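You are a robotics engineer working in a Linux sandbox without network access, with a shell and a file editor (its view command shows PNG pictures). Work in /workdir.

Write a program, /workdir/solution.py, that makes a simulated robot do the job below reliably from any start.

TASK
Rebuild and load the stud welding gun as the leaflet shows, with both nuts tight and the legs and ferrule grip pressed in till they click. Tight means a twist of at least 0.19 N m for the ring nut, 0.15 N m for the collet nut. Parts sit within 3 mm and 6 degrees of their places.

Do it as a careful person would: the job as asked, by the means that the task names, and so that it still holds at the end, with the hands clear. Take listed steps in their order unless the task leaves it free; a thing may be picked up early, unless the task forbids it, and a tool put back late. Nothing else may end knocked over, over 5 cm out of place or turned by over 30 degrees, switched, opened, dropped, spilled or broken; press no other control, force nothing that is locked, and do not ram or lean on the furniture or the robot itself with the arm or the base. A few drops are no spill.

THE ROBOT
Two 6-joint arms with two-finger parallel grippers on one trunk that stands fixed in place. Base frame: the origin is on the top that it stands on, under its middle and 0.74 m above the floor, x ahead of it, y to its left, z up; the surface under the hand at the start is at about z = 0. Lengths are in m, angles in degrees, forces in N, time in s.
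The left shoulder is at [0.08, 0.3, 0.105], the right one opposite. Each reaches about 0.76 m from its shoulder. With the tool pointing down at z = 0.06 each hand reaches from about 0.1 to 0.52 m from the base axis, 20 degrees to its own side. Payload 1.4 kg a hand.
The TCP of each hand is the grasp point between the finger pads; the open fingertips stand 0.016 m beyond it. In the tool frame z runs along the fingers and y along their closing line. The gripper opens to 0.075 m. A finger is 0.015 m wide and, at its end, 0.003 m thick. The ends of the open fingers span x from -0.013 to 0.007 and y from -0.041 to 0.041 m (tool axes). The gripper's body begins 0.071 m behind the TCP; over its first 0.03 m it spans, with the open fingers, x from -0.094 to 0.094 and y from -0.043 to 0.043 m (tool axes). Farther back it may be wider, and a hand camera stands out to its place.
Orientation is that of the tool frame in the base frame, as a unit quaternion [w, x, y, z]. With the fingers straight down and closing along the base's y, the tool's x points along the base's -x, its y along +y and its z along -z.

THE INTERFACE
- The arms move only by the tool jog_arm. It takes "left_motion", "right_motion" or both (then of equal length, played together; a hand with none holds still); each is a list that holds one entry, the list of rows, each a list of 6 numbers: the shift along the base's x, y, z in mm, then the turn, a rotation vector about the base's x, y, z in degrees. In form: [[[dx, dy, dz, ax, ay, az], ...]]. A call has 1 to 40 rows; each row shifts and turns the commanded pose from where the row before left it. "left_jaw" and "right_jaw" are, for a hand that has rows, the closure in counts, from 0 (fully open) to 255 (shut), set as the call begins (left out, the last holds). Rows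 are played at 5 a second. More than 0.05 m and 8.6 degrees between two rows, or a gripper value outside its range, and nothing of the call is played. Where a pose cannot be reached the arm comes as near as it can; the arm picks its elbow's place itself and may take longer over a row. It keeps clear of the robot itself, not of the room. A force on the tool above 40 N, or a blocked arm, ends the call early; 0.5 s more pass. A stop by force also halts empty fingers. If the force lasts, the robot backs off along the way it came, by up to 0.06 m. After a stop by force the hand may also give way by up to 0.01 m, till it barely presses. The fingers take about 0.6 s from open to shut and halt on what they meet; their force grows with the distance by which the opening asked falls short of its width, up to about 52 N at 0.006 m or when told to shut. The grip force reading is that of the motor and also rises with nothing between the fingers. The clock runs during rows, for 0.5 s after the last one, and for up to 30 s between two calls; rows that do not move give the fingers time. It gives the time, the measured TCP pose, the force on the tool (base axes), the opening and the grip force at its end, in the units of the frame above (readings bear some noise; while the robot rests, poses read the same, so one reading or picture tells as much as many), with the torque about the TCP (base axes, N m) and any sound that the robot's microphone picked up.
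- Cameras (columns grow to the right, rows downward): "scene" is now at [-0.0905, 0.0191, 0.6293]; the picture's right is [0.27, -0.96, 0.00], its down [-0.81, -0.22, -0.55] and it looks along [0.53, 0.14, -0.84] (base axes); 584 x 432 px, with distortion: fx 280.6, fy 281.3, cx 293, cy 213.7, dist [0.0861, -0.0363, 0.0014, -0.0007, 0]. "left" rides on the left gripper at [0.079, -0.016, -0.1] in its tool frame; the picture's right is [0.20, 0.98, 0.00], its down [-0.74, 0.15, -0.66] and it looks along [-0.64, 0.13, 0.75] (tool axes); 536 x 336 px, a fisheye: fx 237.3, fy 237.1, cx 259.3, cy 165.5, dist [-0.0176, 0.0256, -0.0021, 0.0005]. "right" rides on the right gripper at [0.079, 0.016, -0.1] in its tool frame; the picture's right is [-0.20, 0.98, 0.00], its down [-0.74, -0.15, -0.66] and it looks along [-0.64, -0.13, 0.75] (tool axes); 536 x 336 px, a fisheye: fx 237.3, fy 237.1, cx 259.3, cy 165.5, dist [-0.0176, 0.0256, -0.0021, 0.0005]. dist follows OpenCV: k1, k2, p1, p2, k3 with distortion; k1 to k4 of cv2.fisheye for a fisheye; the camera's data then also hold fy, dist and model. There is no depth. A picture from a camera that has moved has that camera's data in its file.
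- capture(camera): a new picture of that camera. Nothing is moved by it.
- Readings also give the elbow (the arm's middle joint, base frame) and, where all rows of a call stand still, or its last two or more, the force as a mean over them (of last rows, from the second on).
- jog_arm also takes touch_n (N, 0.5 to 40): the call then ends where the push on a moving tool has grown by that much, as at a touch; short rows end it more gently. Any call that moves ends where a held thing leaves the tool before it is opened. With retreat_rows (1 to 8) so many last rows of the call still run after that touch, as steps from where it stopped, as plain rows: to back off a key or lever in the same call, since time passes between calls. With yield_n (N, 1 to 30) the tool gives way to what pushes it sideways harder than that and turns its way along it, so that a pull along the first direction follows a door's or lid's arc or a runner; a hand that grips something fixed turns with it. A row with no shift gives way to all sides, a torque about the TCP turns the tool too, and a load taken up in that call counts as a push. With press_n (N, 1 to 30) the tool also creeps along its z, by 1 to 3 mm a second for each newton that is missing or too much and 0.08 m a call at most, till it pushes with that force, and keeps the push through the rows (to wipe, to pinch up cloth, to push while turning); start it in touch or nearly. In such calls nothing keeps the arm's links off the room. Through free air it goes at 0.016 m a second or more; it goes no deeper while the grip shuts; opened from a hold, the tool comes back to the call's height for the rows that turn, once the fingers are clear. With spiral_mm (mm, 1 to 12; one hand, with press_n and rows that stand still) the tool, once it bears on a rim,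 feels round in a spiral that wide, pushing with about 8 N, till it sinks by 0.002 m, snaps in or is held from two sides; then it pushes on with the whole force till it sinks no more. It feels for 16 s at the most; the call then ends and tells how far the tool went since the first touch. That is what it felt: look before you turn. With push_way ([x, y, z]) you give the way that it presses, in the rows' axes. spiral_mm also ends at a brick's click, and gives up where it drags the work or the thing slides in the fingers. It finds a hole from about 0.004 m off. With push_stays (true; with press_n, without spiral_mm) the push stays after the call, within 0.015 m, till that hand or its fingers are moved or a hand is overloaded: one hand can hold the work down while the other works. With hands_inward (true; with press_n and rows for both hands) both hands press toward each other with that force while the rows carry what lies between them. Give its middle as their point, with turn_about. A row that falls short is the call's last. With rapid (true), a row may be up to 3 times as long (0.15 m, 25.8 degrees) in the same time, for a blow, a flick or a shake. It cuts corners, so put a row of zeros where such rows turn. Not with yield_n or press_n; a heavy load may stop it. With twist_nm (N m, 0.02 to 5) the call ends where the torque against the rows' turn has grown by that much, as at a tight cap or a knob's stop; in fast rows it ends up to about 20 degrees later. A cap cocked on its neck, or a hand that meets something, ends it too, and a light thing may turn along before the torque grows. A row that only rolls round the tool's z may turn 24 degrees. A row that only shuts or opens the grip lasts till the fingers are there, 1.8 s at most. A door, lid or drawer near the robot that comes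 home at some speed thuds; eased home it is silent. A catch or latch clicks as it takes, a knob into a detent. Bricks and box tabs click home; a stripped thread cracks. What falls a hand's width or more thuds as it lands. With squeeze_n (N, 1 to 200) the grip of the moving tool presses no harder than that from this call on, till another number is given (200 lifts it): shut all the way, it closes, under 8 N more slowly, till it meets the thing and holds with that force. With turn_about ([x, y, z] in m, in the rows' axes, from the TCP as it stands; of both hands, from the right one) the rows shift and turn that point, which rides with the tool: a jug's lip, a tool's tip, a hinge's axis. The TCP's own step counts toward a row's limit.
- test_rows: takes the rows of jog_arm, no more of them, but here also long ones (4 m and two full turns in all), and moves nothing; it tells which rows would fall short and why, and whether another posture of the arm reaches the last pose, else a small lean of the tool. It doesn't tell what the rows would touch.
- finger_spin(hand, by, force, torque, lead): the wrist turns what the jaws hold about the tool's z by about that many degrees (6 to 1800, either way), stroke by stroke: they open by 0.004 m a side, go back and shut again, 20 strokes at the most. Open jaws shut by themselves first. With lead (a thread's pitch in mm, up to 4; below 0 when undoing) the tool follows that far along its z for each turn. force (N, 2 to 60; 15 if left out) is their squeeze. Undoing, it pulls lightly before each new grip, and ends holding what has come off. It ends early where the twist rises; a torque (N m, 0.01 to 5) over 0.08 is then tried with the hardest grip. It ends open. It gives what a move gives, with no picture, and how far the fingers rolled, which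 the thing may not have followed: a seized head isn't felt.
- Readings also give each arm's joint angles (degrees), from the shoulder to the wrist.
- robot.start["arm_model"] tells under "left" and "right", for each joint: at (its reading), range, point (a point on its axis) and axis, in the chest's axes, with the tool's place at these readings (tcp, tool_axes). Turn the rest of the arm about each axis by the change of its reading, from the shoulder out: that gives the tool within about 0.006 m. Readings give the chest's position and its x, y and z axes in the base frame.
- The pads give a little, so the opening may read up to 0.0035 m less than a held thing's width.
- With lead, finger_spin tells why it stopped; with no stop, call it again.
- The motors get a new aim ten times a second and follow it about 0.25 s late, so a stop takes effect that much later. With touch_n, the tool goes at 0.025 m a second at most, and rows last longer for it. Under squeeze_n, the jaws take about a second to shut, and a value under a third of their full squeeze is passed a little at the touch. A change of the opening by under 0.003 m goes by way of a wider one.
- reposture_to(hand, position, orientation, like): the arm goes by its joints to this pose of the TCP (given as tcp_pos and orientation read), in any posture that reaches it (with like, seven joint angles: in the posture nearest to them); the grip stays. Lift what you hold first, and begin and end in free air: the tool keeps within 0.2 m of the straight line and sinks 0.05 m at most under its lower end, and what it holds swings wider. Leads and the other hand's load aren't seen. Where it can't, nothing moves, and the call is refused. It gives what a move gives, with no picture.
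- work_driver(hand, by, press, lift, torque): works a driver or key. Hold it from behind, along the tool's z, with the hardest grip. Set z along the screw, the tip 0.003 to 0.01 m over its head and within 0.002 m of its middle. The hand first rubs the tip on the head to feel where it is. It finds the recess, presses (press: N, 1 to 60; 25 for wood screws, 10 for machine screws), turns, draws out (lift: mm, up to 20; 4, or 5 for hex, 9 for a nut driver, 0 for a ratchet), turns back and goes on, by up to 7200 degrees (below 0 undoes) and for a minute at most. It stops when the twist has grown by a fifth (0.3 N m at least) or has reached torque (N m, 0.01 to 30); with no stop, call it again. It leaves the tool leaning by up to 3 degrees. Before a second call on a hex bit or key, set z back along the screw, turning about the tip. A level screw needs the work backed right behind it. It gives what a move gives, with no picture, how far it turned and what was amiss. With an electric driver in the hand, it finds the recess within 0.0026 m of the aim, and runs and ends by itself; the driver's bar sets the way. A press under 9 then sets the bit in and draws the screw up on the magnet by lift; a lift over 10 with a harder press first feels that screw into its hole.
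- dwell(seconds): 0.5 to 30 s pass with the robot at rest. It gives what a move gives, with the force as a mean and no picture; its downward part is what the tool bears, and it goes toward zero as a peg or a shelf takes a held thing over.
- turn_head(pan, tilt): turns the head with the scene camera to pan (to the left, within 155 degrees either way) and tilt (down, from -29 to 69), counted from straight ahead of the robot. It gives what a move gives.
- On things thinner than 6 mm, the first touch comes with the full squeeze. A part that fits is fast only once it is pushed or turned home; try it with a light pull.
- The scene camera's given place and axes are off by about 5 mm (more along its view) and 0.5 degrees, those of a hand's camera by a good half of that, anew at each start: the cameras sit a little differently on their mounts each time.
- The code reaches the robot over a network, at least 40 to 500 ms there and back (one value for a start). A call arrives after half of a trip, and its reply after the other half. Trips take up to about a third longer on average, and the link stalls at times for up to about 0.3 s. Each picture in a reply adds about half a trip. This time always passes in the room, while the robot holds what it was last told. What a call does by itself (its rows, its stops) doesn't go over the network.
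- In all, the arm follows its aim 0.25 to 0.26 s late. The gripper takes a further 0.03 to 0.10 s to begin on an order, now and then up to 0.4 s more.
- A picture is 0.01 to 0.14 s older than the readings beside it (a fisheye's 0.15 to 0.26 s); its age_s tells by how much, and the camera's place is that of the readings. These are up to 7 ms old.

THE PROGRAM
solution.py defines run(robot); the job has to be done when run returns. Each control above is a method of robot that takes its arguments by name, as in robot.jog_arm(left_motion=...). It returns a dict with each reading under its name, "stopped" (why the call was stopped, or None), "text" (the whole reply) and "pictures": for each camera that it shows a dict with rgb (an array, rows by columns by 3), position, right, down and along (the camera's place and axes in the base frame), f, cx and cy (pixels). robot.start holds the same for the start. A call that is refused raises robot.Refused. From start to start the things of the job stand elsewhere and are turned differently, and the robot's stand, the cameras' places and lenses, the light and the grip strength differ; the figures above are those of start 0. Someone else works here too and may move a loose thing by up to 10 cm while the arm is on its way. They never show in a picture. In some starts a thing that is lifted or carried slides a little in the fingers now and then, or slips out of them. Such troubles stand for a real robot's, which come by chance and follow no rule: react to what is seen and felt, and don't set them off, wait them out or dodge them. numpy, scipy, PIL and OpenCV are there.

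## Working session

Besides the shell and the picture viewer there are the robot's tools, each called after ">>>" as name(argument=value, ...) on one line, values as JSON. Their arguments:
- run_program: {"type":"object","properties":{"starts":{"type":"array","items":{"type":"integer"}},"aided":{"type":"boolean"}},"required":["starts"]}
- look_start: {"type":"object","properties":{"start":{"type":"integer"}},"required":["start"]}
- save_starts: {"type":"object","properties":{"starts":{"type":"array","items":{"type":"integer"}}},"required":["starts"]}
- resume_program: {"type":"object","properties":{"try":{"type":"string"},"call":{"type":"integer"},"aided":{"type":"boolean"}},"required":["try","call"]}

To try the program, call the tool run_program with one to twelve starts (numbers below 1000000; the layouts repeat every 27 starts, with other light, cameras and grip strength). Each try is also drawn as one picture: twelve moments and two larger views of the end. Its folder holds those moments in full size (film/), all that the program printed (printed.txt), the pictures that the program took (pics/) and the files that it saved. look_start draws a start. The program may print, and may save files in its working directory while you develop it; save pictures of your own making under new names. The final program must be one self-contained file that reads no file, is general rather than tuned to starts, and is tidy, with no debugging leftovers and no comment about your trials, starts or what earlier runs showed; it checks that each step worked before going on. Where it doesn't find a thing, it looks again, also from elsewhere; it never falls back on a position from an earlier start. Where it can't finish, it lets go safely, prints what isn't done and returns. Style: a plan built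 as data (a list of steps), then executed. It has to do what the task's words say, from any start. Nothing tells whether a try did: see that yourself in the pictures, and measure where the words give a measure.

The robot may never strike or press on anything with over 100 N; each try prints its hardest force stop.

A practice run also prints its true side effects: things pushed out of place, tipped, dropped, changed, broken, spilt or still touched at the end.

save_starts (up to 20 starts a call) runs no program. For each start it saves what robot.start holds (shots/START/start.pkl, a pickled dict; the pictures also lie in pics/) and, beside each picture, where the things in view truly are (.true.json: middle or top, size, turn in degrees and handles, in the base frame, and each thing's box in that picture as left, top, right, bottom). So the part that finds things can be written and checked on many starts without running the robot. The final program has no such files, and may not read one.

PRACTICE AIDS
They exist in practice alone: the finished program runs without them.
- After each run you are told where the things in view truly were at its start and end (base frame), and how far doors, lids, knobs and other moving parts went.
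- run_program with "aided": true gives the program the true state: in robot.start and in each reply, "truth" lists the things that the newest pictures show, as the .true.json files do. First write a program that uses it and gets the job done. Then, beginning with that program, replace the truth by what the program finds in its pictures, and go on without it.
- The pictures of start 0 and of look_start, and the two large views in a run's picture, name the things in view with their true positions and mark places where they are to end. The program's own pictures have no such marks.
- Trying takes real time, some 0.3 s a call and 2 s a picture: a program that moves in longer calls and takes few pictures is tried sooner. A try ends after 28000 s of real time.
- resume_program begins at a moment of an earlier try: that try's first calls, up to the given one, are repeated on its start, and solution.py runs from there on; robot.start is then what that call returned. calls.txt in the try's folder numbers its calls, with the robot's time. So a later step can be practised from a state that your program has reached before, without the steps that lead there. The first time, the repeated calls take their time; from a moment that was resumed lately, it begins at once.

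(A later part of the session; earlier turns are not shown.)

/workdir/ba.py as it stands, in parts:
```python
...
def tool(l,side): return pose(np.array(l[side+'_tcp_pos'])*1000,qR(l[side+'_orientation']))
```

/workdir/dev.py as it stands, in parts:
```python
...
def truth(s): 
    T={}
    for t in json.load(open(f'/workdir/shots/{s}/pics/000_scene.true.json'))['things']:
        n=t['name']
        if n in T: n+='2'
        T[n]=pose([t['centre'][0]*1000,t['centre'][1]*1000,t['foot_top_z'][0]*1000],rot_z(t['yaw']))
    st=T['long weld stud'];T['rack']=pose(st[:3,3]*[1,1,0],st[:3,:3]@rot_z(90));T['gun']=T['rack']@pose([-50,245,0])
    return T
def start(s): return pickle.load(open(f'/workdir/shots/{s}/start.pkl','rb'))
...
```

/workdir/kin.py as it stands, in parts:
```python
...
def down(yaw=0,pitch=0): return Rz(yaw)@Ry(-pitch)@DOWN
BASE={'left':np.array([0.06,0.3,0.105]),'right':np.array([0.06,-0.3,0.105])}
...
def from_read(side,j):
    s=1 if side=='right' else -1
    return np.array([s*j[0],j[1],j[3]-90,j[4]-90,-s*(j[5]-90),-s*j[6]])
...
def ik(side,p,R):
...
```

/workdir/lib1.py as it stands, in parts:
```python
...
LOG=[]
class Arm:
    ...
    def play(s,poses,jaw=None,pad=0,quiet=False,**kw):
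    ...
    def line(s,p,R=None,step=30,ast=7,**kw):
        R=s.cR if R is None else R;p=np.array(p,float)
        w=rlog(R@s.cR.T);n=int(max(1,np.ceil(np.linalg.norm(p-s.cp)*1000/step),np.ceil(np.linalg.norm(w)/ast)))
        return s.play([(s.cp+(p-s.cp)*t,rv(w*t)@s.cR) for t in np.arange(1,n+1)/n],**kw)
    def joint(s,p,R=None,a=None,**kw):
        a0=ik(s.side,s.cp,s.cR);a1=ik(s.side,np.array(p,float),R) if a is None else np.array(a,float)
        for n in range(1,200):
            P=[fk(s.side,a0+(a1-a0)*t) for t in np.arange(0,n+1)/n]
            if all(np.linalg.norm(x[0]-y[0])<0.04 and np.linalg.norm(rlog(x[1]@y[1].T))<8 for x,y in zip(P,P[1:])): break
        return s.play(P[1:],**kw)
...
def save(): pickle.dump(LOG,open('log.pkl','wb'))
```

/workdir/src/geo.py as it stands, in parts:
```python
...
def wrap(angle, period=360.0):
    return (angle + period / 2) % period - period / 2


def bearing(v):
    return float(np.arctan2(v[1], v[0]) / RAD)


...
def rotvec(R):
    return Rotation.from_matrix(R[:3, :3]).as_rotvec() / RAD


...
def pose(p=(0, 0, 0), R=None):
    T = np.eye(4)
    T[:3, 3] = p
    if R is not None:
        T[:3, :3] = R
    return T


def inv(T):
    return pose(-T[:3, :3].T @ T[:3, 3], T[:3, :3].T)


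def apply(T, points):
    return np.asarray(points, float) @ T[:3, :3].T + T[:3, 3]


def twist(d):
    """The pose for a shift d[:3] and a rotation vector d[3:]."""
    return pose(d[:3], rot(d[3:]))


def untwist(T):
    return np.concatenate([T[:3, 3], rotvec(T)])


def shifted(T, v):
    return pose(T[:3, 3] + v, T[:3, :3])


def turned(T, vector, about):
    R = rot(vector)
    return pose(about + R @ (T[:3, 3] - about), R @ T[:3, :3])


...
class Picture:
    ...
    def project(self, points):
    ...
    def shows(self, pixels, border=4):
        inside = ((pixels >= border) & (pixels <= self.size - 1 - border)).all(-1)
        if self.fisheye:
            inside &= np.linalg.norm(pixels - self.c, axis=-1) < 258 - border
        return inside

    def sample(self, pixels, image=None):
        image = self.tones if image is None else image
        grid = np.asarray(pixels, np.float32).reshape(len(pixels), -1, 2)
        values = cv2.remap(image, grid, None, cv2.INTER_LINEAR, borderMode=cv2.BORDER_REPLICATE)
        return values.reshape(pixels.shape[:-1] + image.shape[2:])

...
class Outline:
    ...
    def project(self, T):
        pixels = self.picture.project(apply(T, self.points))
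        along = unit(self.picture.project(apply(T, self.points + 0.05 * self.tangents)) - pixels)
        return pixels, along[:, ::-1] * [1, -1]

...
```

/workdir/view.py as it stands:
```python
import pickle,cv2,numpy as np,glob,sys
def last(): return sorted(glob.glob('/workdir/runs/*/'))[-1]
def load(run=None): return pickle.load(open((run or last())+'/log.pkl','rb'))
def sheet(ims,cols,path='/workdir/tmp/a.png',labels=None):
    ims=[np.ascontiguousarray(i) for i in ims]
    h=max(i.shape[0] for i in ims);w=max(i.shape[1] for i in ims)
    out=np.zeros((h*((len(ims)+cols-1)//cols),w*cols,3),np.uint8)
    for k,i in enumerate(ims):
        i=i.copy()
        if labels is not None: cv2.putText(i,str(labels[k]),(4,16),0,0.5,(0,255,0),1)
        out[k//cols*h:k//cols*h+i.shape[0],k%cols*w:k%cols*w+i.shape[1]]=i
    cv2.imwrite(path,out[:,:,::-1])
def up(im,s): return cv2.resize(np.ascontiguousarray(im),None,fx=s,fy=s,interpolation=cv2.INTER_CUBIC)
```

View /workdir/tmp/a.png

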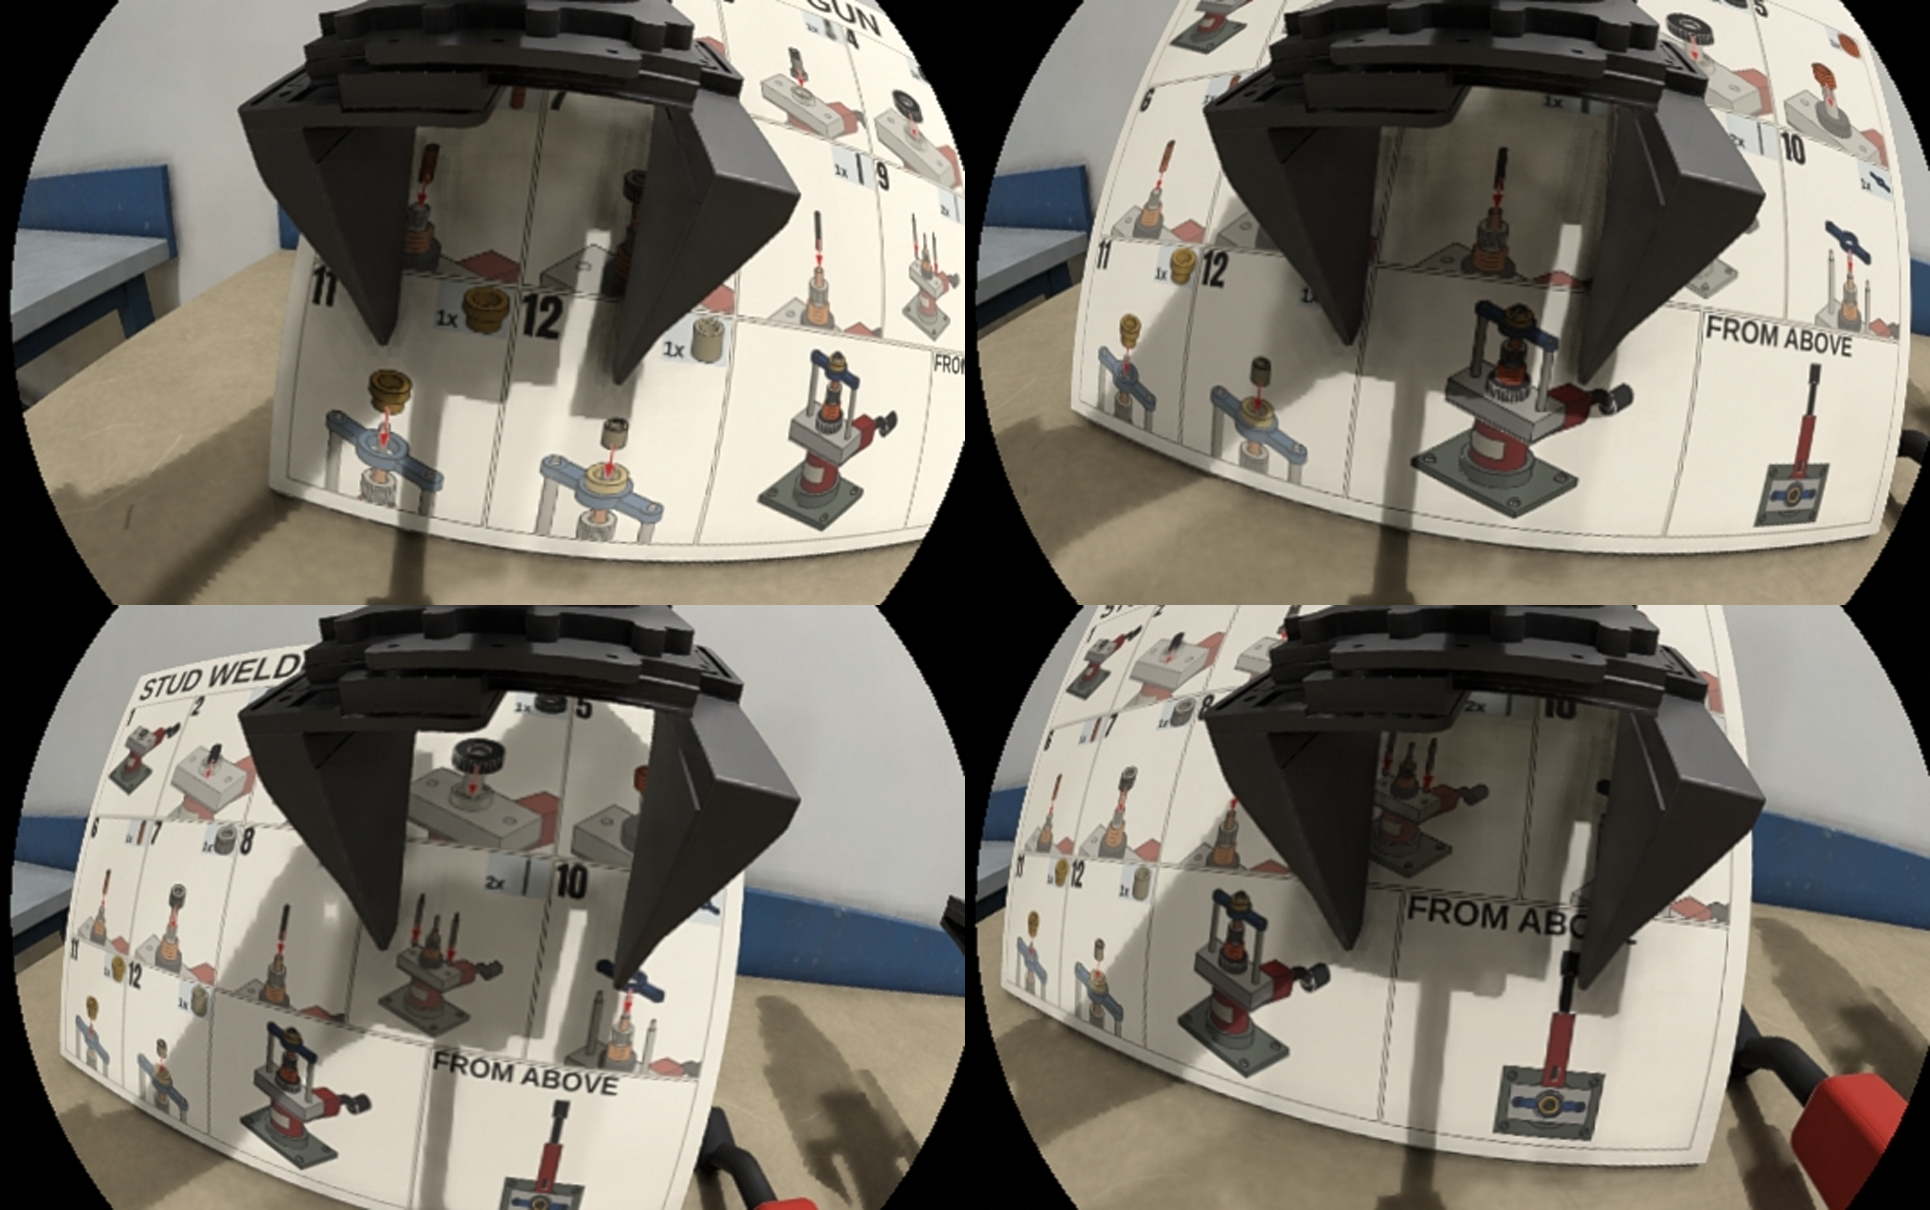

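```bash
cd /workdir && cat > tmp/err1.py <<'E'
from models import *
import kin
views,D,objs=pickle.load(open('tmp/ba1s.pkl','rb'))
for v in views:
    side=v['side'];l=v['l'];a=kin.from_read(side,l[side+'_joint angles']);tl=tool(l,side);tt=v['cam']@inv(v['M'])
    a=kin.ik(side,tl[:3,3]/1000,tl[:3,:3])
    b=kin.ik(side,tt[:3,3]/1000,tt[:3,:3])
    print(v['s'],side[0],a.round(0),'dq',(b-a).round(2),'dp',(tt[:3,3]-tl[:3,3]).round(1),'dr',rotvec(tt[:3,:3]@tl[:3,:3].T).round(1),v['n'],round(np.mean([q for q in v['q'] if q]),2))
E
./py tmp/err1.py
```

```text
6 l [-32.  19. -16. -19.  -0.   0.] dq [-2.17 -2.29  2.77 -3.17  2.56 -1.04] dp [-1.7 -6.   2.6] dr [ 0.9 -3.7 -2.4] 819 0.73
6 l [-32.  19.  -9. -25.  -0.   0.] dq [-2.1  -2.16  2.47 -2.94  2.5  -1.11] dp [-1.6 -5.8  3.1] dr [ 0.9 -3.7 -2.4] 842 0.74
6 l [-32.  34. -32.  -5.   0.   0.] dq [-2.   -2.66  3.93 -4.14  2.02 -1.18] dp [-1.  -7.2 -0.1] dr [ 0.2 -3.5 -3. ] 985 0.73
6 l [-31.  24. -17. -14.   4.  28.] dq [-2.25 -1.97  2.36 -2.68  2.24 -1.15] dp [-2.9 -6.5  1.4] dr [ 0.8 -3.1 -3.1] 1066 0.73
6 l [-28.  26. -18. -12.   5.  56.] dq [-2.17 -1.95  2.4  -2.79  2.45 -0.98] dp [-2.6 -6.2  0.9] dr [ 1.1 -3.2 -2.9] 790 0.64
6 l [-33.  25. -17. -21.  -5. -27.] dq [-2.05 -2.62  3.55 -4.24  2.3  -1.12] dp [-0.5 -7.9  2.4] dr [ 0.2 -4.2 -2.6] 654 0.68
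6 l [-34.  24. -17. -18.  -8. -57.] dq [-1.86 -2.74  3.67 -4.6   1.92 -1.15] dp [ 0.6 -8.8  3.1] dr [-0.4 -4.3 -2.6] 833 0.75
6 l [-32.   6.  11. -46.   1.  -0.] dq [-2.33 -2.16  2.17 -2.59  3.07 -1.27] dp [-2.7 -4.9  5. ] dr [ 1.4 -3.9 -1.8] 649 0.72
6 l [-32.   6.   3. -38.   1.  -0.] dq [-2.23 -2.08  2.07 -2.53  2.87 -1.28] dp [-2.3 -4.9  4.9] dr [ 1.2 -3.8 -1.9] 635 0.76
6 l [-36.   7.  -1. -33.  16.  30.] dq [-2.49 -1.59  1.35 -1.63  2.85 -0.89] dp [-4.2 -6.2  5.5] dr [ 1.4 -3.  -2. ] 578 0.73
6 l [-29.   8.  -1. -32. -16. -30.] dq [-2.37 -2.76  2.88 -3.45  2.85 -1.08] dp [-2.4 -6.2  4.5] dr [ 0.8 -4.6 -2. ] 676 0.67
6 l [-35.  -8.  22. -53.   2.   2.] dq [-2.66 -1.88  1.17 -1.61  3.21 -1.15] dp [-3.7 -5.   7.1] dr [ 1.2 -3.7 -1.4] 658 0.72
6 l [-45.  -9.  24. -53.  29.  34.] dq [-3.27 -1.17  0.42 -0.41  3.59 -0.45] dp [-7.  -6.3  7.8] dr [ 1.4 -2.9 -1.4] 657 0.69
6 l [-33.   4.  -1. -24.   1.   1.] dq [-2.66 -1.93  1.69 -2.33  2.77 -0.94] dp [-2.2 -6.5  4. ] dr [ 1.  -3.8 -2.5] 861 0.73
6 l [-32.  24. -26. -18.   0.   1.] dq [-2.3  -2.24  2.86 -3.02  2.62 -1.14] dp [-3.3 -7.5  3.7] dr [ 1.1 -3.6 -2.4] 508 0.73
6 l [-37.  20. -14. -26.   1.   4.] dq [-2.29 -1.98  2.49 -2.93  2.69 -1.08] dp [-3.1 -7.   2.9] dr [ 0.8 -3.7 -2.3] 948 0.75
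6 l [-27.  10.  -1. -28.  -1.  -5.] dq [-2.35 -2.31  2.34 -2.72  2.59 -1.13] dp [-2.1 -6.   3.8] dr [ 1.2 -3.7 -2.5] 810 0.74
6 l [ -6.  14.   7. -22.   0.   0.] dq [-1.66 -2.69  2.73 -2.89  2.   -1.74] dp [-0.2 -1.3  0.9] dr [ 1.7 -3.  -3.3] 886 0.65
6 l [ -6.  -3.  27. -44.  -0.   0.] dq [-2.01 -2.83  1.93 -1.69  2.72 -1.28] dp [-1.6 -1.2  5.1] dr [ 2.7 -2.9 -2.2] 812 0.64
6 l [ -4.   4.  15. -20.   0.   0.] dq [-1.7  -2.84  2.24 -2.37  2.   -1.55] dp [-0.2 -0.4  1.7] dr [ 1.8 -3.1 -3.2] 1013 0.69
6 l [ -4. -13.  36. -43.  -0.   0.] dq [-1.91 -3.01  1.52 -1.25  2.38 -1.53] dp [-0.9 -0.1  5.4] dr [ 2.5 -2.9 -2.5] 992 0.68
6 l [-18.  -5.  27. -23.  -0.   0.] dq [-2.42 -2.48  1.48 -1.76  2.05 -0.9 ] dp [ 0.3 -2.3  1.5] dr [ 1.1 -3.3 -3.2] 1091 0.73
6 l [-18. -24.  42. -38.  -0.   0.] dq [-2.64 -2.9   0.92 -0.77  2.64 -0.7 ] dp [-0.3 -1.2  5.3] dr [ 1.7 -3.5 -2.3] 1041 0.74
6 l [-45.  -8.  36. -28.   0.   0.] dq [-3.75 -1.72  0.9  -1.86  2.2   0.37] dp [-1.4 -7.5  0.7] dr [-0.5 -3.4 -3.3] 733 0.77
6 l [-45. -21.  48. -41.  -1.  -0.] dq [-4.42 -2.    0.69 -1.28  3.27  1.  ] dp [-1.6 -6.8  3.3] dr [ 0.1 -3.9 -2.6] 898 0.75
6 l [-67.  18.   8. -21.   0.   0.] dq [-3.06 -0.18  0.18 -2.34  2.05 -0.18] dp [ -5.4 -11.9  -2.1] dr [-1.4 -2.7 -3.4] 893 0.78
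6 l [-67.   3.  30. -47.  -1.   0.] dq [-3.47 -0.6   0.47 -2.14  3.13  0.14] dp [-5.2 -9.8  1.6] dr [-1.  -3.6 -2.5] 984 0.69
6 r [ 44. -13.  12. -24.   0.  -0.] dq [ 1.86 -0.87  0.36 -0.83 -1.26  2.59] dp [-1.3  2.9  2.8] dr [-0.6 -2.5  3.7] 1243 0.79
6 r [ 44.  -4.  15. -24.   0.  -0.] dq [ 1.78 -1.17  0.19 -0.93 -0.71  2.5 ] dp [-1.3  4.9  4.5] dr [ 0.4 -2.3  4. ] 1388 0.8
6 r [ 44. -21.  38. -47.  -0.  -0.] dq [ 1.83 -1.14  0.61 -0.89 -1.62  2.52] dp [-0.6  1.9  2.7] dr [-1.  -2.9  3.1] 1536 0.8
6 r [ 47. -17.  21. -37.  -0.  -0.] dq [ 1.99 -0.76  0.18 -0.61 -1.85  2.44] dp [-1.3  2.5  3.6] dr [-1.1 -2.9  3. ] 1228 0.81
6 r [ 47. -16.  21. -37.  -0.  -0.] dq [ 1.99 -0.84  0.32 -0.78 -1.77  2.43] dp [-1.5  2.8  3.4] dr [-1.  -2.9  3.1] 1239 0.82
6 r [ 46. -34.  45. -63.   1.  -0.] dq [ 3.03 -1.13  0.33 -0.44 -2.97  2.6 ] dp [-3.6  2.6  4.2] dr [-1.7 -3.7  2.2] 1151 0.78
6 r [  3. -38.  43. -58.   4.   2.] dq [ 1.58 -2.32  0.86 -0.15 -1.78  2.98] dp [-4.3 -0.2  4.3] dr [-3.3 -2.   1.9] 193 0.82
14 l [  2.  -8.  32. -24.  -0.  -0.] dq [ 0.04  0.08 -0.34  0.29  1.01  3.53] dp [0.5 0.4 1.2] dr [1.  0.1 3.6] 961 0.74
14 l [  2. -12.  35. -23.  -0.  -0.] dq [ 0.12  0.2  -0.36  0.16  0.98  3.42] dp [1.  0.6 0.9] dr [1.  0.  3.5] 969 0.74
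14 l [  2. -21.  40. -34.  -0.  -0.] dq [ 0.08  0.18 -0.28  0.36  1.03  3.43] dp [-0.2  0.6  0.6] dr [0.1 0.2 3.7] 1040 0.77
14 l [  2. -33.  49. -42.   0.  -0.] dq [ 0.1   0.04 -0.23  0.46  0.78  3.27] dp [-0.9  0.1  0.6] dr [-0.8  0.2  3.4] 1122 0.76
14 l [ -0. -35.  49. -39.  12.  24.] dq [ 0.17  0.22 -0.37  0.52  0.65  3.25] dp [0.4 0.2 1. ] dr [-0.8 -0.3  3.3] 669 0.78
14 l [  1. -25.  44. -34.  -6. -22.] dq [ 0.27 -0.01 -0.23  0.4   0.96  3.28] dp [-1.6  1.3  0.9] dr [0.  0.5 3.7] 991 0.74
14 l [-62.   3.  29. -29.  -0.  -0.] dq [-0.37 -0.16  0.31  0.15  1.34  3.52] dp [-1.2  1.8 -0.3] dr [ 0.9 -1.2  3.1] 888 0.75
14 l [-62.  -0.  33. -30.  -0.  -0.] dq [-0.31 -0.11  0.27  0.11  1.34  3.5 ] dp [-0.7  1.7 -0.4] dr [ 0.9 -1.3  3.1] 783 0.8
14 l [-62.  -8.  39. -43.  -0.  -0.] dq [-0.34 -0.25  0.3   0.41  1.45  3.46] dp [-1.3  2.8 -0.4] dr [ 0.7 -0.5  3.3] 940 0.79
14 l [-62. -23.  52. -56.  -0.  -0.] dq [-0.38 -0.6   0.41  0.63  1.43  3.43] dp [-1.9  3.6 -0.8] dr [0.2 0.4 3.3] 804 0.73
14 l [-64. -25.  53. -53.  12.  24.] dq [-0.28 -0.28  0.29  0.59  1.37  3.35] dp [-0.5  2.5 -0.9] dr [-0.2  0.1  3.3] 838 0.76
14 l [-63. -16.  46. -46.  -6. -22.] dq [-0.21 -0.74  0.85  0.04  1.67  3.33] dp [-0.7  5.2 -1.5] dr [ 0.7 -0.4  3.4] 1040 0.71
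14 l [ -9.  19.  10. -26.   0.  -0.] dq [ 0.05  0.18 -0.34  0.3   1.01  3.31] dp [0.6 0.5 0.5] dr [ 1.2 -0.1  3.3] 751 0.76
14 l [ -9.  16.  16. -28.   0.  -0.] dq [-0.05  0.25 -0.36  0.25  1.09  3.53] dp [0.8 0.1 0.3] dr [ 1.3 -0.1  3.4] 819 0.68
14 l [ -9.   8.  24. -43.   0.  -0.] dq [-0.08  0.32 -0.4   0.57  1.04  3.26] dp [-0.4  0.2  0.1] dr [0.5 0.4 3.3] 656 0.75
14 l [ -9.  -5.  39. -61.   0.  -0.] dq [ 0.15 -0.02  0.04  0.18  0.66  3.07] dp [-0.8  0.5 -0.3] dr [-0.7  0.3  3.2] 712 0.73
14 l [-10.  -6.  40. -58.  11.  24.] dq [ 0.02  0.2  -0.29  0.48  0.8   3.35] dp [0.5 0.1 0.3] dr [-0.7 -0.2  3.3] 702 0.73
14 l [-10.   0.  32. -49.  -6. -22.] dq [ 0.01 -0.13  0.04  0.22  1.07  3.34] dp [-1.8  1.1  0.3] dr [0.2 0.4 3.5] 869 0.81
14 l [ 44. -12.  46. -61.   0.   0.] dq [ 0.24  0.28 -0.03 -0.21 -1.57  0.1 ] dp [ 2.9 -2.  -0.8] dr [-1.1 -1.  -0.4] 144 0.73
14 r [-11.  10.  21. -32.  -0.  -0.] dq [ 1.8   2.92 -2.95  3.28 -1.85 -0.28] dp [0.3 3.2 0.3] dr [-1.3  3.5  1.5] 574 0.85
14 r [-11.   7.  26. -32.  -0.  -0.] dq [ 1.68  2.95 -2.6   2.77 -1.71  0.  ] dp [ 0.5  2.2 -0.5] dr [-1.1  3.4  1.8] 549 0.86
14 r [-11.  -0.  33. -47.   0.  -0.] dq [ 1.79  2.94 -2.26  2.71 -1.97 -0.08] dp [-1.3  3.2 -3.7] dr [-1.3  3.7  1.3] 584 0.82
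14 r [-11. -14.  47. -63.   0.  -0.] dq [ 1.73  3.15 -1.28  1.22 -2.16  0.04] dp [-0.8  2.2 -8.5] dr [-1.3  3.4  0.7] 616 0.82
14 r [-14. -15.  48. -60.  13.  24.] dq [ 2.05  3.06 -1.15  0.76 -2.3  -0.47] dp [ 0.1  3.1 -8.4] dr [-1.2  3.1  0.6] 627 0.82
14 r [-12.  -8.  40. -51.  -8. -23.] dq [ 0.79  0.95  0.25 -0.07 -0.61  0.95] dp [-2.1  1.6 -5.1] dr [-0.6  1.4  1.5] 424 0.7
14 r [ 51.  16.  15. -32.   0.  -0.] dq [-0.8   2.64 -2.44  3.54 -2.47  2.12] dp [  7.2 -11.5  -1.1] dr [-4.5  0.5  1.4] 1177 0.83
14 r [ 51.  14.  20. -33.   0.  -0.] dq [-0.8   2.85 -2.39  3.43 -2.47  2.21] dp [  7.1 -11.2  -1.4] dr [-4.5  0.7  1.5] 1054 0.85
14 r [ 51.   6.  28. -48.  -0.  -0.] dq [-0.82  2.67 -1.86  3.15 -2.21  2.34] dp [  5.8 -12.6  -5.3] dr [-4.8  0.5  1. ] 1269 0.8
14 r [ 51.  -6.  43. -66.  -1.  -0.] dq [-1.15  2.81 -1.36  2.54 -1.55  2.75] dp [  5.9 -12.7  -9.6] dr [-4.8  0.5  0.6] 1402 0.8
14 r [ 49.  -8.  44. -64.  13.  24.] dq [-1.19  2.8  -1.45  2.9  -1.72  2.87] dp [  6.1 -12.7  -9.4] dr [-4.6  0.4  0.6] 1234 0.76
14 r [ 51.  -1.  36. -53.  -8. -23.] dq [-1.2   2.79 -1.69  2.7  -1.86  2.51] dp [  6.2 -13.1  -6.2] dr [-4.8  0.8  0.6] 1425 0.8
14 r [ 66.  23.   6. -29.   0.  -0.] dq [-1.28  2.33 -1.88  3.5  -2.36  2.48] dp [ 11.3 -13.2  -2.4] dr [-4.6 -0.4  1.3] 938 0.8
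14 r [ 66.  20.  11. -30.   0.  -0.] dq [-1.24  2.55 -1.91  3.42 -2.43  2.51] dp [ 11.1 -12.7  -2.8] dr [-4.7 -0.4  1.4] 881 0.82
14 r [ 66.  13.  20. -47.  -0.  -0.] dq [-1.3   2.28 -1.37  3.34 -2.02  2.74] dp [ 10.1 -14.9  -6.7] dr [-5.  -0.5  1. ] 1055 0.8
14 r [ 66.   1.  36. -66.  -0.  -0.] dq [-1.46  2.26 -0.94  2.93 -1.46  2.98] dp [  9.6 -14.8 -10.7] dr [-5.  -0.6  0.5] 1152 0.75
14 r [ 64.  -1.  37. -64.  13.  23.] dq [-1.64  2.23 -0.92  3.11 -1.46  3.26] dp [ 10.2 -14.5 -10.8] dr [-4.6 -0.7  0.6] 1095 0.69
14 r [ 65.   5.  28. -52.  -8. -23.] dq [-1.53  2.3  -1.2   2.84 -1.75  2.99] dp [ 10.2 -14.9  -7.4] dr [-5.  -0.4  0.8] 1448 0.8
14 r [ 34.  26.  -4. -22.   0.   0.] dq [-0.1   3.23 -3.82  4.21 -2.32  1.38] dp [ 3.4 -7.8 -1. ] dr [-3.9  1.7  1.3] 1448 0.75
14 r [ 34.  23.   2. -24.   0.   0.] dq [-0.25  3.19 -3.44  4.   -2.44  1.55] dp [ 3.8 -9.1 -1.3] dr [-4.1  1.8  1.4] 1504 0.77
14 r [ 34.  16.  11. -38.  -0.  -0.] dq [-0.22  3.   -2.92  3.89 -2.09  1.64] dp [ 1.7 -9.3 -4. ] dr [-4.2  2.   1.1] 1472 0.73
14 r [ 34.   3.  28. -58.   0.  -0.] dq [-0.04  2.9  -2.14  3.17 -2.15  1.67] dp [ 1.1 -8.6 -8.2] dr [-4.4  1.8  0.6] 1492 0.74
14 r [ 32.   2.  29. -58.  13.  23.] dq [-0.24  2.98 -2.25  3.3  -2.03  1.92] dp [ 2.2 -8.8 -8.9] dr [-4.2  1.7  0.6] 1385 0.69
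14 r [ 34.   9.  19. -46.  -8. -23.] dq [-0.28  2.88 -2.52  3.35 -2.12  1.73] dp [ 1.9 -9.6 -5.5] dr [-4.3  1.9  0.8] 1142 0.76
```

```bash
cd /workdir && cat > tmp/err2.py <<'E'
from models import *
import kin
from scipy.optimize import least_squares
views,D,objs=pickle.load(open('tmp/ba1s.pkl','rb'))
def fk(side,a):
    p,R=kin.fk(side,a);return pose(p*1000,R)
def grav(side,a):
    p,R,P,A=kin.fk(side,a,True)
    # crude gravity torque: masses at elbow, wrist, hand
    ms=[(0.6,(P[1]+P[2])/2,1),(0.6,(P[2]+P[3])/2,2),(0.4,P[3],2),(0.3,P[4],3),(0.7,(P[4]+p)/2,5)]
    return np.array([sum(np.cross(c-P[i],[0,0,-9.81*m])@A[i] for m,c,k in ms if k>=i) for i in range(6)])
groups={}
for v in views:
    if v['n']<400: continue
    side=v['side'];tl=tool(v['l'],side);a=kin.ik(side,tl[:3,3]/1000,tl[:3,:3]);groups.setdefault((v['s'],side),[]).append((a,v['cam']@inv(v['M']),grav(side,a)))
names=dict(q=6,t=3,tt=3,tr=3,br=2,sc=6,g=6)
def model(side,a,g,P):
    z=lambda k:P.get(k,np.zeros(names[k]))
    b=kin.BASE[side]*1000
    T=fk(side,a+z('q')+z('sc')*a/100+z('g')*g)
    T=turned(T,[*z('br'),0],b)
    return shifted(T,z('t'))@twist(np.r_[z('tt'),z('tr')])
for use in (['q'],['q','t'],['q','tt'],['q','t','tt','tr'],['q','sc'],['q','t','g'],['q','t','sc'],['q','t','br'],['q','t','tt','tr','g','sc','br']):
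  print(use)
  for (s,side),G in groups.items():
    def unpack(x):
        P={};i=0
        for k in use: P[k]=x[i:i+names[k]];i+=names[k]
        return P
    def res(x):
        P=unpack(x);return np.array([untwist(inv(model(side,a,g,P))@T)*[1,1,1,3,3,3] for a,T,g in G])
    r=least_squares(lambda x:np.r_[res(x).ravel(),x*0.1],np.zeros(sum(names[k] for k in use)),loss='soft_l1',f_scale=.7)
    print('  ',s,side,len(G),'mad',(1.48*np.median(np.abs(res(r.x)),0)/[1,1,1,3,3,3]).round(2),{k:v.round(1).tolist() for k,v in unpack(r.x).items()})
E
./py tmp/err2.py
```

```text
['q']
   6 left 27 mad [1.01 1.61 3.13 0.5  0.27 0.19] {'q': [-2.2, -2.0, 1.9, -2.5, 2.4, -1.2]}
   6 right 6 mad [0.49 0.86 0.47 0.39 0.13 0.06] {'q': [2.0, -0.9, 0.4, -0.8, -1.6, 2.5]}
   14 left 18 mad [1.67 0.3  0.49 0.28 0.22 0.24] {'q': [-0.1, 0.1, -0.1, 0.3, 1.1, 3.4]}
   14 right 24 mad [3.48 4.99 1.67 0.32 0.33 0.22] {'q': [-0.4, 2.8, -2.2, 3.2, -2.1, 1.9]}
['q', 't']
   6 left 27 mad [0.88 0.89 0.65 0.15 0.27 0.12] {'q': [-0.8, 0.1, -0.2, -2.5, 2.0, -2.5], 't': [-13.1, -2.5, 1.1]}
   6 right 6 mad [0.21 1.11 0.59 0.16 0.14 0.14] {'q': [-0.2, -1.2, 1.1, -1.3, -0.4, 4.4], 't': [-5.9, 6.5, 2.3]}
   14 left 18 mad [0.84 0.58 0.69 0.22 0.21 0.23] {'q': [-0.5, -0.0, -0.1, 0.4, 1.1, 3.8], 't': [1.0, 2.1, -0.5]}
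   14 right 24 mad [1.05 0.59 1.21 0.28 0.3  0.26] {'q': [1.0, 0.3, 1.0, 2.6, -2.3, 0.5], 't': [15.7, 1.6, 0.8]}
['q', 'tt']
   6 left 27 mad [1.18 1.68 2.45 0.41 0.29 0.16] {'q': [-1.9, -1.2, 1.2, -2.5, 2.4, -1.5], 'tt': [3.2, -1.9, -2.0]}
   6 right 6 mad [0.54 1.18 0.46 0.17 0.14 0.15] {'q': [-0.4, -0.8, 0.7, -1.4, -0.3, 4.5], 'tt': [-0.9, 9.4, -2.6]}
   14 left 18 mad [1.04 0.23 0.49 0.28 0.19 0.24] {'q': [-0.0, 0.4, 0.3, -0.4, 1.1, 3.3], 'tt': [-0.1, -0.1, -3.0]}
   14 right 24 mad [3.46 4.24 1.68 0.25 0.29 0.23] {'q': [-0.0, 3.0, -2.3, 3.2, -2.1, 1.5], 'tt': [0.9, -2.7, -0.3]}
['q', 't', 'tt', 'tr']
   6 left 27 mad [0.41 0.73 0.4  0.17 0.15 0.13] {'q': [-0.7, 0.3, -0.1, -2.7, 1.3, -1.6], 't': [-11.7, -1.8, -0.1], 'tt': [0.2, 0.8, -3.1], 'tr': [-0.7, -0.2, 1.0]}
   6 right 6 mad [0.58 1.14 0.47 0.18 0.14 0.15] {'q': [-0.5, -0.9, 0.8, -1.3, 1.7, 1.7], 't': [-0.2, 0.9, -0.7], 'tt': [-0.5, 1.4, -2.7], 'tr': [1.9, 0.2, -2.9]}
   14 left 18 mad [0.32 0.26 0.79 0.26 0.13 0.23] {'q': [-0.2, 0.1, -0.2, 0.4, 0.7, 2.4], 't': [1.4, 2.7, -3.8], 'tt': [0.2, -1.6, -3.5], 'tr': [-0.4, 0.0, -1.1]}
   14 right 24 mad [0.47 0.56 0.69 0.15 0.34 0.24] {'q': [0.7, 0.1, 0.4, 3.4, -1.8, 0.3], 't': [15.5, 1.3, -5.9], 'tt': [-1.0, 0.2, -3.5], 'tr': [0.4, -0.0, -0.5]}
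['q', 'sc']
   6 left 27 mad [1.17 1.25 1.14 0.48 0.37 0.26] {'q': [-1.8, -2.1, 1.8, -2.9, 2.4, -1.2], 'sc': [1.1, 1.7, -0.9, -2.1, -1.2, -0.1]}
   6 right 6 mad [0.32 0.9  0.55 0.37 0.2  0.08] {'q': [2.7, -1.0, 0.5, -1.2, -1.6, 2.5], 'sc': [-1.6, -0.4, -0.4, -1.2, 2.9, 0.2]}
   14 left 18 mad [1.22 0.34 0.38 0.2  0.1  0.2 ] {'q': [-0.0, 0.1, -0.5, 0.1, 1.1, 3.4], 'sc': [0.2, 0.9, 1.1, -0.7, -1.8, -0.1]}
   14 right 24 mad [3.48 1.51 0.86 0.37 0.36 0.87] {'q': [1.1, 2.9, -2.4, 3.3, -2.1, 2.0], 'sc': [-3.8, -1.3, 1.1, 0.3, 0.3, 0.2]}
['q', 't', 'g']
   6 left 27 mad [0.6  0.84 0.54 0.16 0.2  0.12] {'q': [-0.8, -0.4, -0.2, -2.9, 2.1, -2.4], 't': [-12.3, -2.7, 2.3], 'g': [0.0, 0.1, 0.1, 0.5, 0.5, 0.5]}
   6 right 6 mad [0.31 1.14 0.59 0.14 0.21 0.15] {'q': [-0.4, -0.9, 2.0, -1.6, -0.4, 4.5], 't': [-6.9, 6.3, 1.0], 'g': [-0.0, -0.0, -0.3, 1.1, -4.6, 0.2]}
   14 left 18 mad [0.33 0.6  0.56 0.25 0.14 0.24] {'q': [-0.6, -0.3, 0.7, 0.8, 1.2, 3.9], 't': [1.4, 2.4, -2.1], 'g': [-0.0, 0.0, -0.3, 0.9, 2.3, -0.5]}
   14 right 24 mad [0.65 0.55 0.77 0.3  0.39 0.24] {'q': [1.1, -2.0, -0.1, 5.3, -2.3, 0.5], 't': [16.0, 1.7, -12.0], 'g': [0.0, 0.3, -0.2, 1.2, 1.8, -0.7]}
['q', 't', 'sc']
   6 left 27 mad [0.55 0.77 0.7  0.15 0.14 0.12] {'q': [-0.9, -0.1, -0.1, -2.9, 2.1, -2.5], 't': [-12.5, -2.7, 0.7], 'sc': [-0.2, 0.2, -0.4, -1.6, -0.4, -0.1]}
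   6 right 6 mad [0.17 1.06 0.63 0.13 0.25 0.14] {'q': [-0.2, -1.0, 0.4, -1.3, -0.3, 4.5], 't': [-7.2, 6.2, -0.2], 'sc': [-0.4, -0.5, -0.5, -1.3, 6.3, 0.1]}
   14 left 18 mad [0.48 0.41 0.57 0.21 0.13 0.17] {'q': [-0.4, -0.0, -0.1, -0.1, 1.1, 3.7], 't': [1.4, 1.5, 1.3], 'sc': [0.3, 1.1, 1.2, -0.6, -1.4, -0.2]}
   14 right 24 mad [0.46 0.6  0.46 0.29 0.26 0.24] {'q': [1.2, -1.2, -2.7, 6.3, -2.3, 0.5], 't': [15.4, 1.1, -19.1], 'sc': [-0.3, 4.0, 0.8, -2.0, -0.3, 0.6]}
['q', 't', 'br']
   6 left 27 mad [0.74 0.93 0.5  0.13 0.17 0.15] {'q': [-0.6, 0.2, -0.2, -2.6, 1.6, -2.5], 't': [-13.0, -2.2, 1.4], 'br': [0.3, -0.3]}
   6 right 6 mad [0.21 1.05 0.62 0.15 0.13 0.18] {'q': [-0.2, 0.7, 1.1, -1.3, -0.2, 4.2], 't': [-4.9, 5.7, 1.9], 'br': [1.1, -1.5]}
   14 left 18 mad [0.92 0.41 0.43 0.12 0.14 0.18] {'q': [-0.4, 0.5, -0.1, 0.4, 0.9, 3.7], 't': [0.5, 2.2, -0.3], 'br': [0.1, -0.5]}
   14 right 24 mad [0.75 0.49 0.59 0.12 0.26 0.11] {'q': [0.7, 0.4, 0.7, 3.0, -1.7, 0.7], 't': [15.0, 1.8, -1.3], 'br': [-0.3, -0.7]}
['q', 't', 'tt', 'tr', 'g', 'sc', 'br']
   6 left 27 mad [0.32 0.58 0.24 0.11 0.06 0.13] {'q': [-0.6, -0.2, -0.4, -2.8, 1.1, -1.6], 't': [-11.7, -1.6, -0.6], 'tt': [1.8, 0.8, -0.9], 'tr': [-0.6, 0.3, 1.0], 'g': [-0.0, 0.1, -0.0, -0.0, 3.5, -0.5], 'sc': [-0.2, -0.6, -0.1, -1.2, 2.7, -0.3], 'br': [0.1, -0.4]}
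   6 right 6 mad [0.49 1.09 0.53 0.11 0.12 0.15] {'q': [-0.4, 2.4, 1.2, -2.0, 1.7, 1.8], 't': [-2.7, -1.0, 2.0], 'tt': [-0.6, 1.2, -2.2], 'tr': [2.0, 0.2, -2.9], 'g': [-0.0, -0.7, -0.0, 1.0, -4.3, 0.1], 'sc': [-0.5, 3.0, -0.1, 1.7, 6.8, 0.0], 'br': [0.3, -0.3]}
   14 left 18 mad [0.14 0.27 0.26 0.08 0.07 0.1 ] {'q': [-0.2, -0.3, 0.1, 0.2, 0.6, 2.4], 't': [1.7, 2.5, -0.7], 'tt': [1.0, -1.4, -1.5], 'tr': [-0.3, 0.2, -1.2], 'g': [-0.0, 0.2, 0.0, 0.9, -2.9, -0.3], 'sc': [0.3, -1.0, -0.1, 1.0, -0.8, -0.3], 'br': [0.0, -0.6]}
   14 right 24 mad [0.29 0.56 0.34 0.07 0.14 0.1 ] {'q': [0.7, -2.8, -0.6, 3.8, -1.4, 0.6], 't': [14.4, 1.4, -15.6], 'tt': [-0.8, -0.4, -3.0], 'tr': [0.3, 0.7, -0.3], 'g': [-0.0, 0.5, -0.0, -0.9, 4.9, -0.1], 'sc': [-0.3, -3.1, -0.3, -2.8, 3.1, -0.0], 'br': [-0.2, -0.7]}
```

```bash
cd /workdir && cat > solution.py <<'E'
import sys
sys.path.insert(0,'/workdir')
from lib1 import *
def run(robot):
    L=Arm(robot,'left');R=Arm(robot,'right')
    q=dict(quiet=True);rng=np.random.default_rng(0)
    L.joint([0.36,0.3,0.22],down(0,25),**q)
    L.joint([0.2,0.6,0.14],down(65,0),**q)
    R.joint([0.38,-0.38,0.17],down(-15,20),**q)
    a0=ik('right',R.cp,R.cR)
    def go(seq,tag,pad=0,**kw):
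        R.play([fk('right',a) for a in seq],pad=pad,**q,**kw);LOG[-1]=LOG[-1]+(tag,)
    for k in range(25): go([a0+rng.uniform(-2.5,2.5,6)],'rand')
    for k in range(12):
        go([a0+rng.uniform(-2.5,2.5,6)],'rand2');go([ik('right',R.cp,R.cR)],'wait');go([ik('right',R.cp,R.cR)],'wait',pad=4)
    go([a0-3],'x')
    for k in range(25): go([a0-3+0.1*k],'ramp')
    for k in range(30): go([a0-0.6-0.1*k],'ramp')
    for k in range(8):
        go([a0+rng.uniform(-2.5,2.5,6)],'x')
        go([a0+1.6*(-1)**(i//1)*(1-i/10) for i in range(11)],'dither')
    for k in range(8):
        go([a0+rng.uniform(-2.5,2.5,6)],'x')
        go([a0+1.3*(-1)**(i//2)*(1-i/16) for i in range(17)],'dither2')
    for pitch in (0,25):
        R.joint([0.38,-0.38,0.06],down(-15,pitch),jaw=255,**q)
        for z in np.arange(0.03,-0.03,-0.004):
            R.line([0.38,-0.38,z],pad=2,**q);LOG[-1]=LOG[-1]+('press',)
        R.line([0.38,-0.38,0.06],**q)
    save()
E
```

```text
(no output)
```

>>> run_program(starts=[4])

```text
start 4: the program crashed; ended at 7 s after 5 calls; force stops 0; side effects: none; picture: runs/007_start4/film.png
truly, at the start (base frame, m): plunge spring middle [0.289, 0.103, 0.011], turned 148.0 degrees; gun piston middle [0.548, 0.463, 0.029], turned 81.0 degrees; dust bellows middle [0.503, 0.338, 0.011], turned 164.0 degrees; stud collet middle [0.147, 0.043, 0.019], turned -47.0 degrees; long weld stud middle [0.237, -0.018, 0.029], turned -135.0 degrees; foot plate middle [0.214, 0.214, 0.006], turned 142.0 degrees; ceramic ferrule middle [0.375, -0.115, 0.008], turned 102.0 degrees; ring nut middle [0.285, 0.404, 0.008], turned 18.0 degrees; collet nut middle [0.292, 0.302, 0.008], turned 13.0 degrees; gun leg middle [0.202, -0.053, 0.063],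 turned -135.0 degrees; gun leg middle [0.166, -0.088, 0.063], turned -135.0 degrees; ferrule grip middle [0.373, 0.039, 0.01], turned -177.0 degrees; leaflet middle [0.778, 0.255, 0.133], turned -134.0 degrees
truly, at the end (base frame, m): plunge spring middle [0.289, 0.103, 0.011], turned 148.0 degrees; gun piston middle [0.548, 0.463, 0.029], turned 81.0 degrees; dust bellows middle [0.503, 0.338, 0.011], turned 164.0 degrees; stud collet middle [0.147, 0.043, 0.019], turned -47.0 degrees; long weld stud middle [0.237, -0.018, 0.029], turned -135.0 degrees; foot plate middle [0.214, 0.214, 0.006], turned 142.0 degrees; ceramic ferrule middle [0.375, -0.115, 0.008], turned 102.0 degrees; ring nut middle [0.285, 0.404, 0.008], turned 18.0 degrees; collet nut middle [0.292, 0.302, 0.008], turned 13.0 degrees; gun leg middle [0.202, -0.053, 0.063], turned -135.0 degrees; gun leg middle [0.166, -0.088, 0.063], turned -135.0 degrees; ferrule grip middle [0.373, 0.039, 0.01], turned -177.0 degrees
r t 5.8 cmd [ 0.3663 -0.3357  0.1599] err [0. 0. 0.] [0. 0. 0.] dq [0. 0. 0. 0. 0. 0.] F [-0.7, -0.7, 0.2] T [0.05, 0.04, 0.02] w 0.075 0.0 stopped in row 5 (right hand): the arm was blocked; the commanded pose is now the measured one {'the right forearm leant on something, up to 17 N': '', 'stops so far': 1}
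r t 6.7 cmd [ 0.3838 -0.3316  0.1779] err [-11.1  -0.8 -12.2] [ 0.2  4.2 -1.2] dq [-0.22  0.99  1.28  1.83 -0.65 -0.87] F [-0.8, 0.2, -0.8] T [-0.02, 0.01, -0.14] w 0.075 0.2  {'stops so far': 1}
Traceback (most recent call last):
  File "solution.py", line 13, in run
    for k in range(25): go([a0+rng.uniform(-2.5,2.5,6)],'rand')
                        ~~^^^^^^^^^^^^^^^^^^^^^^^^^^^^^^^^^^^^^
  File "solution.py", line 12, in go
    R.play([fk('right',a) for a in seq],pad=pad,**q,**kw);LOG[-1]=LOG[-1]+(tag,)
    ~~~~~~^^^^^^^^^^^^^^^^^^^^^^^^^^^^^^^^^^^^^^^^^^^^^^^
  File "/workdir/lib1.py", line 23, in play
    s.last=s.r.jog_arm(**{s.side+'_motion':[rows[:40]]},**kw); rows=rows[40:]
           ~~~~~~~~~~~^^^^^^^^^^^^^^^^^^^^^^^^^^^^^^^^^^^^^^^
Refused: row 1 steps farther than a row can; nothing moved
```

View /workdir/runs/007_start4/film.png

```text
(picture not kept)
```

```bash
cd /workdir && cat runs/007_start4/printed.txt | head -5; cat runs/007_start4/calls.txt | cut -c1-300; ls runs/007_start4/film
```

```text
r t 5.8 cmd [ 0.3663 -0.3357  0.1599] err [0. 0. 0.] [0. 0. 0.] dq [0. 0. 0. 0. 0. 0.] F [-0.7, -0.7, 0.2] T [0.05, 0.04, 0.02] w 0.075 0.0 stopped in row 5 (right hand): the arm was blocked; the commanded pose is now the measured one {'the right forearm leant on something, up to 17 N': '', 'stops so far': 1}
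r t 6.7 cmd [ 0.3838 -0.3316  0.1779] err [-11.1  -0.8 -12.2] [ 0.2  4.2 -1.2] dq [-0.22  0.99  1.28  1.83 -0.65 -0.87] F [-0.8, 0.2, -0.8] T [-0.02, 0.01, -0.14] w 0.075 0.2  {'stops so far': 1}
Traceback (most recent call last):
1 1.2 s jog_arm
2 3.9 s jog_arm
3 5.8 s jog_arm
4 6.7 s jog_arm
00_0s.png
01_0s.png
02_0s.png
03_6s.png
04_6s.png
05_6s.png
06_6s.png
07_6s.png
08_6s.png
09_7s.png
10_7s.png
11_7s.png
```

```bash
cd /workdir && cat > tmp/top.py <<'E'
from dev import *
ims=[]
for s in range(27):
    d=start(s);pic=Picture(d['pictures']['scene']);G=truth(s)['gun']
    xs=np.arange(700,-700,-4.);ys=np.arange(900,-900,-4.)
    P=np.stack([*np.meshgrid(xs,ys,indexing='ij'),np.zeros((len(xs),len(ys)))],-1)
    X=apply(inv(pic.given)@G,P);u=pic.project(X);im=pic.sample(u,pic.rgb).copy();im[~pic.shows(u,0)|(X[...,2]<1)]=0
    for b in ([60,300,0],[60,-300,0],[0,0,0]):
        q=apply(inv(G),b);cv2.circle(im,(int((900-q[1])/4),int((700-q[0])/4)),4,(0,255,0),-1)
    for x in (300,400): cv2.line(im,(0,(700-x)//4),(450,(700-x)//4),(255,0,255),1)
    ims.append(im[:300])
    print(s,G[:2,3].round(),round(bearing(G[:,0])),'robot in gun',apply(inv(G),[0,0,0]).round(),'leaflet',apply(inv(G),truth(s)['leaflet'][:3,3]).round(),round(wrap(bearing(truth(s)['leaflet'][:,0])-bearing(G[:,0]))),d['head pan, tilt'])
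sheet(ims,4,labels=range(27))
E
./py tmp/top.py
```

```text
0 [280. 150.] 0 robot in gun [-280. -150.    0.] leaflet [307. 283.   0.] -87 [15.4, 56.9]
1 [330.   0.] 0 robot in gun [-330.    0.    0.] leaflet [276. 314.   0.] -76 [-1.0, 57.2]
2 [330.   0.] 0 robot in gun [-330.    0.    0.] leaflet [148. 379.   0.] -102 [-7.0, 54.9]
3 [375. 191.] -45 robot in gun [-130. -400.    0.] leaflet [271. 282.   0.] -109 [15.8, 58.2]
4 [375. 191.] -45 robot in gun [-130. -400.    0.] leaflet [240. 331.   0.] -89 [11.8, 60.6]
5 [375. 191.] -45 robot in gun [-130. -400.    0.] leaflet [254. 246.   0.] -87 [4.9, 53.4]
6 [330. 100.] 0 robot in gun [-330. -100.    0.] leaflet [280. 211.   0.] -98 [3.0, 56.4]
7 [330. 100.] 0 robot in gun [-330. -100.    0.] leaflet [293. 229.   0.] -96 [16.2, 53.6]
8 [330.  50.] 0 robot in gun [-330.  -50.    0.] leaflet [308. 286.   0.] -83 [4.4, 60.9]
9 [280. 150.] 0 robot in gun [-280. -150.    0.] leaflet [203. 377.   0.] -92 [12.9, 61.6]
10 [330. 100.] 0 robot in gun [-330. -100.    0.] leaflet [286. 322.   0.] -98 [-6.2, 56.7]
11 [280. 100.] 0 robot in gun [-280. -100.    0.] leaflet [296. 308.   0.] -90 [-2.5, 61.1]
12 [330. 150.] 0 robot in gun [-330. -150.    0.] leaflet [306. 335.   0.] -98 [18.7, 60.6]
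13 [330. 150.] 0 robot in gun [-330. -150.    0.] leaflet [305. 321.   0.] -98 [4.4, 46.6]
14 [330. 100.] 0 robot in gun [-330. -100.    0.] leaflet [226. 292.   0.] -75 [0.9, 51.8]
15 [280. 150.] 0 robot in gun [-280. -150.    0.] leaflet [286. 303.   0.] -78 [13.3, 54.5]
16 [ 280. -150.] 0 robot in gun [-280.  150.    0.] leaflet [238. 247.   0.] -91 [-23.8, 52.7]
17 [330.   0.] 0 robot in gun [-330.    0.    0.] leaflet [304. 306.   0.] -86 [-4.3, 55.1]
18 [330. 100.] 0 robot in gun [-330. -100.    0.] leaflet [295. 275.   0.] -86 [8.6, 48.1]
19 [330. 100.] 0 robot in gun [-330. -100.    0.] leaflet [279. 232.   0.] -99 [2.8, 56.4]
20 [330. 100.] 0 robot in gun [-330. -100.    0.] leaflet [175. 296.   0.] -99 [6.4, 56.5]
21 [233.  21.] 45 robot in gun [-180.  150.    0.] leaflet [302. 258.   0.] -87 [5.9, 53.6]
22 [330. 100.] 0 robot in gun [-330. -100.    0.] leaflet [313. 336.   0.] -93 [5.3, 57.2]
23 [330. 100.] 0 robot in gun [-330. -100.    0.] leaflet [267. 331.   0.] -91 [10.8, 58.9]
24 [280. 100.] 0 robot in gun [-280. -100.    0.] leaflet [280. 283.   0.] -95 [11.0, 59.0]
25 [280.  50.] 0 robot in gun [-280.  -50.    0.] leaflet [203. 338.   0.] -91 [7.9, 64.5]
26 [280.  50.] 0 robot in gun [-280.  -50.    0.] leaflet [304. 276.   0.] -97 [-4.8, 58.4]
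```

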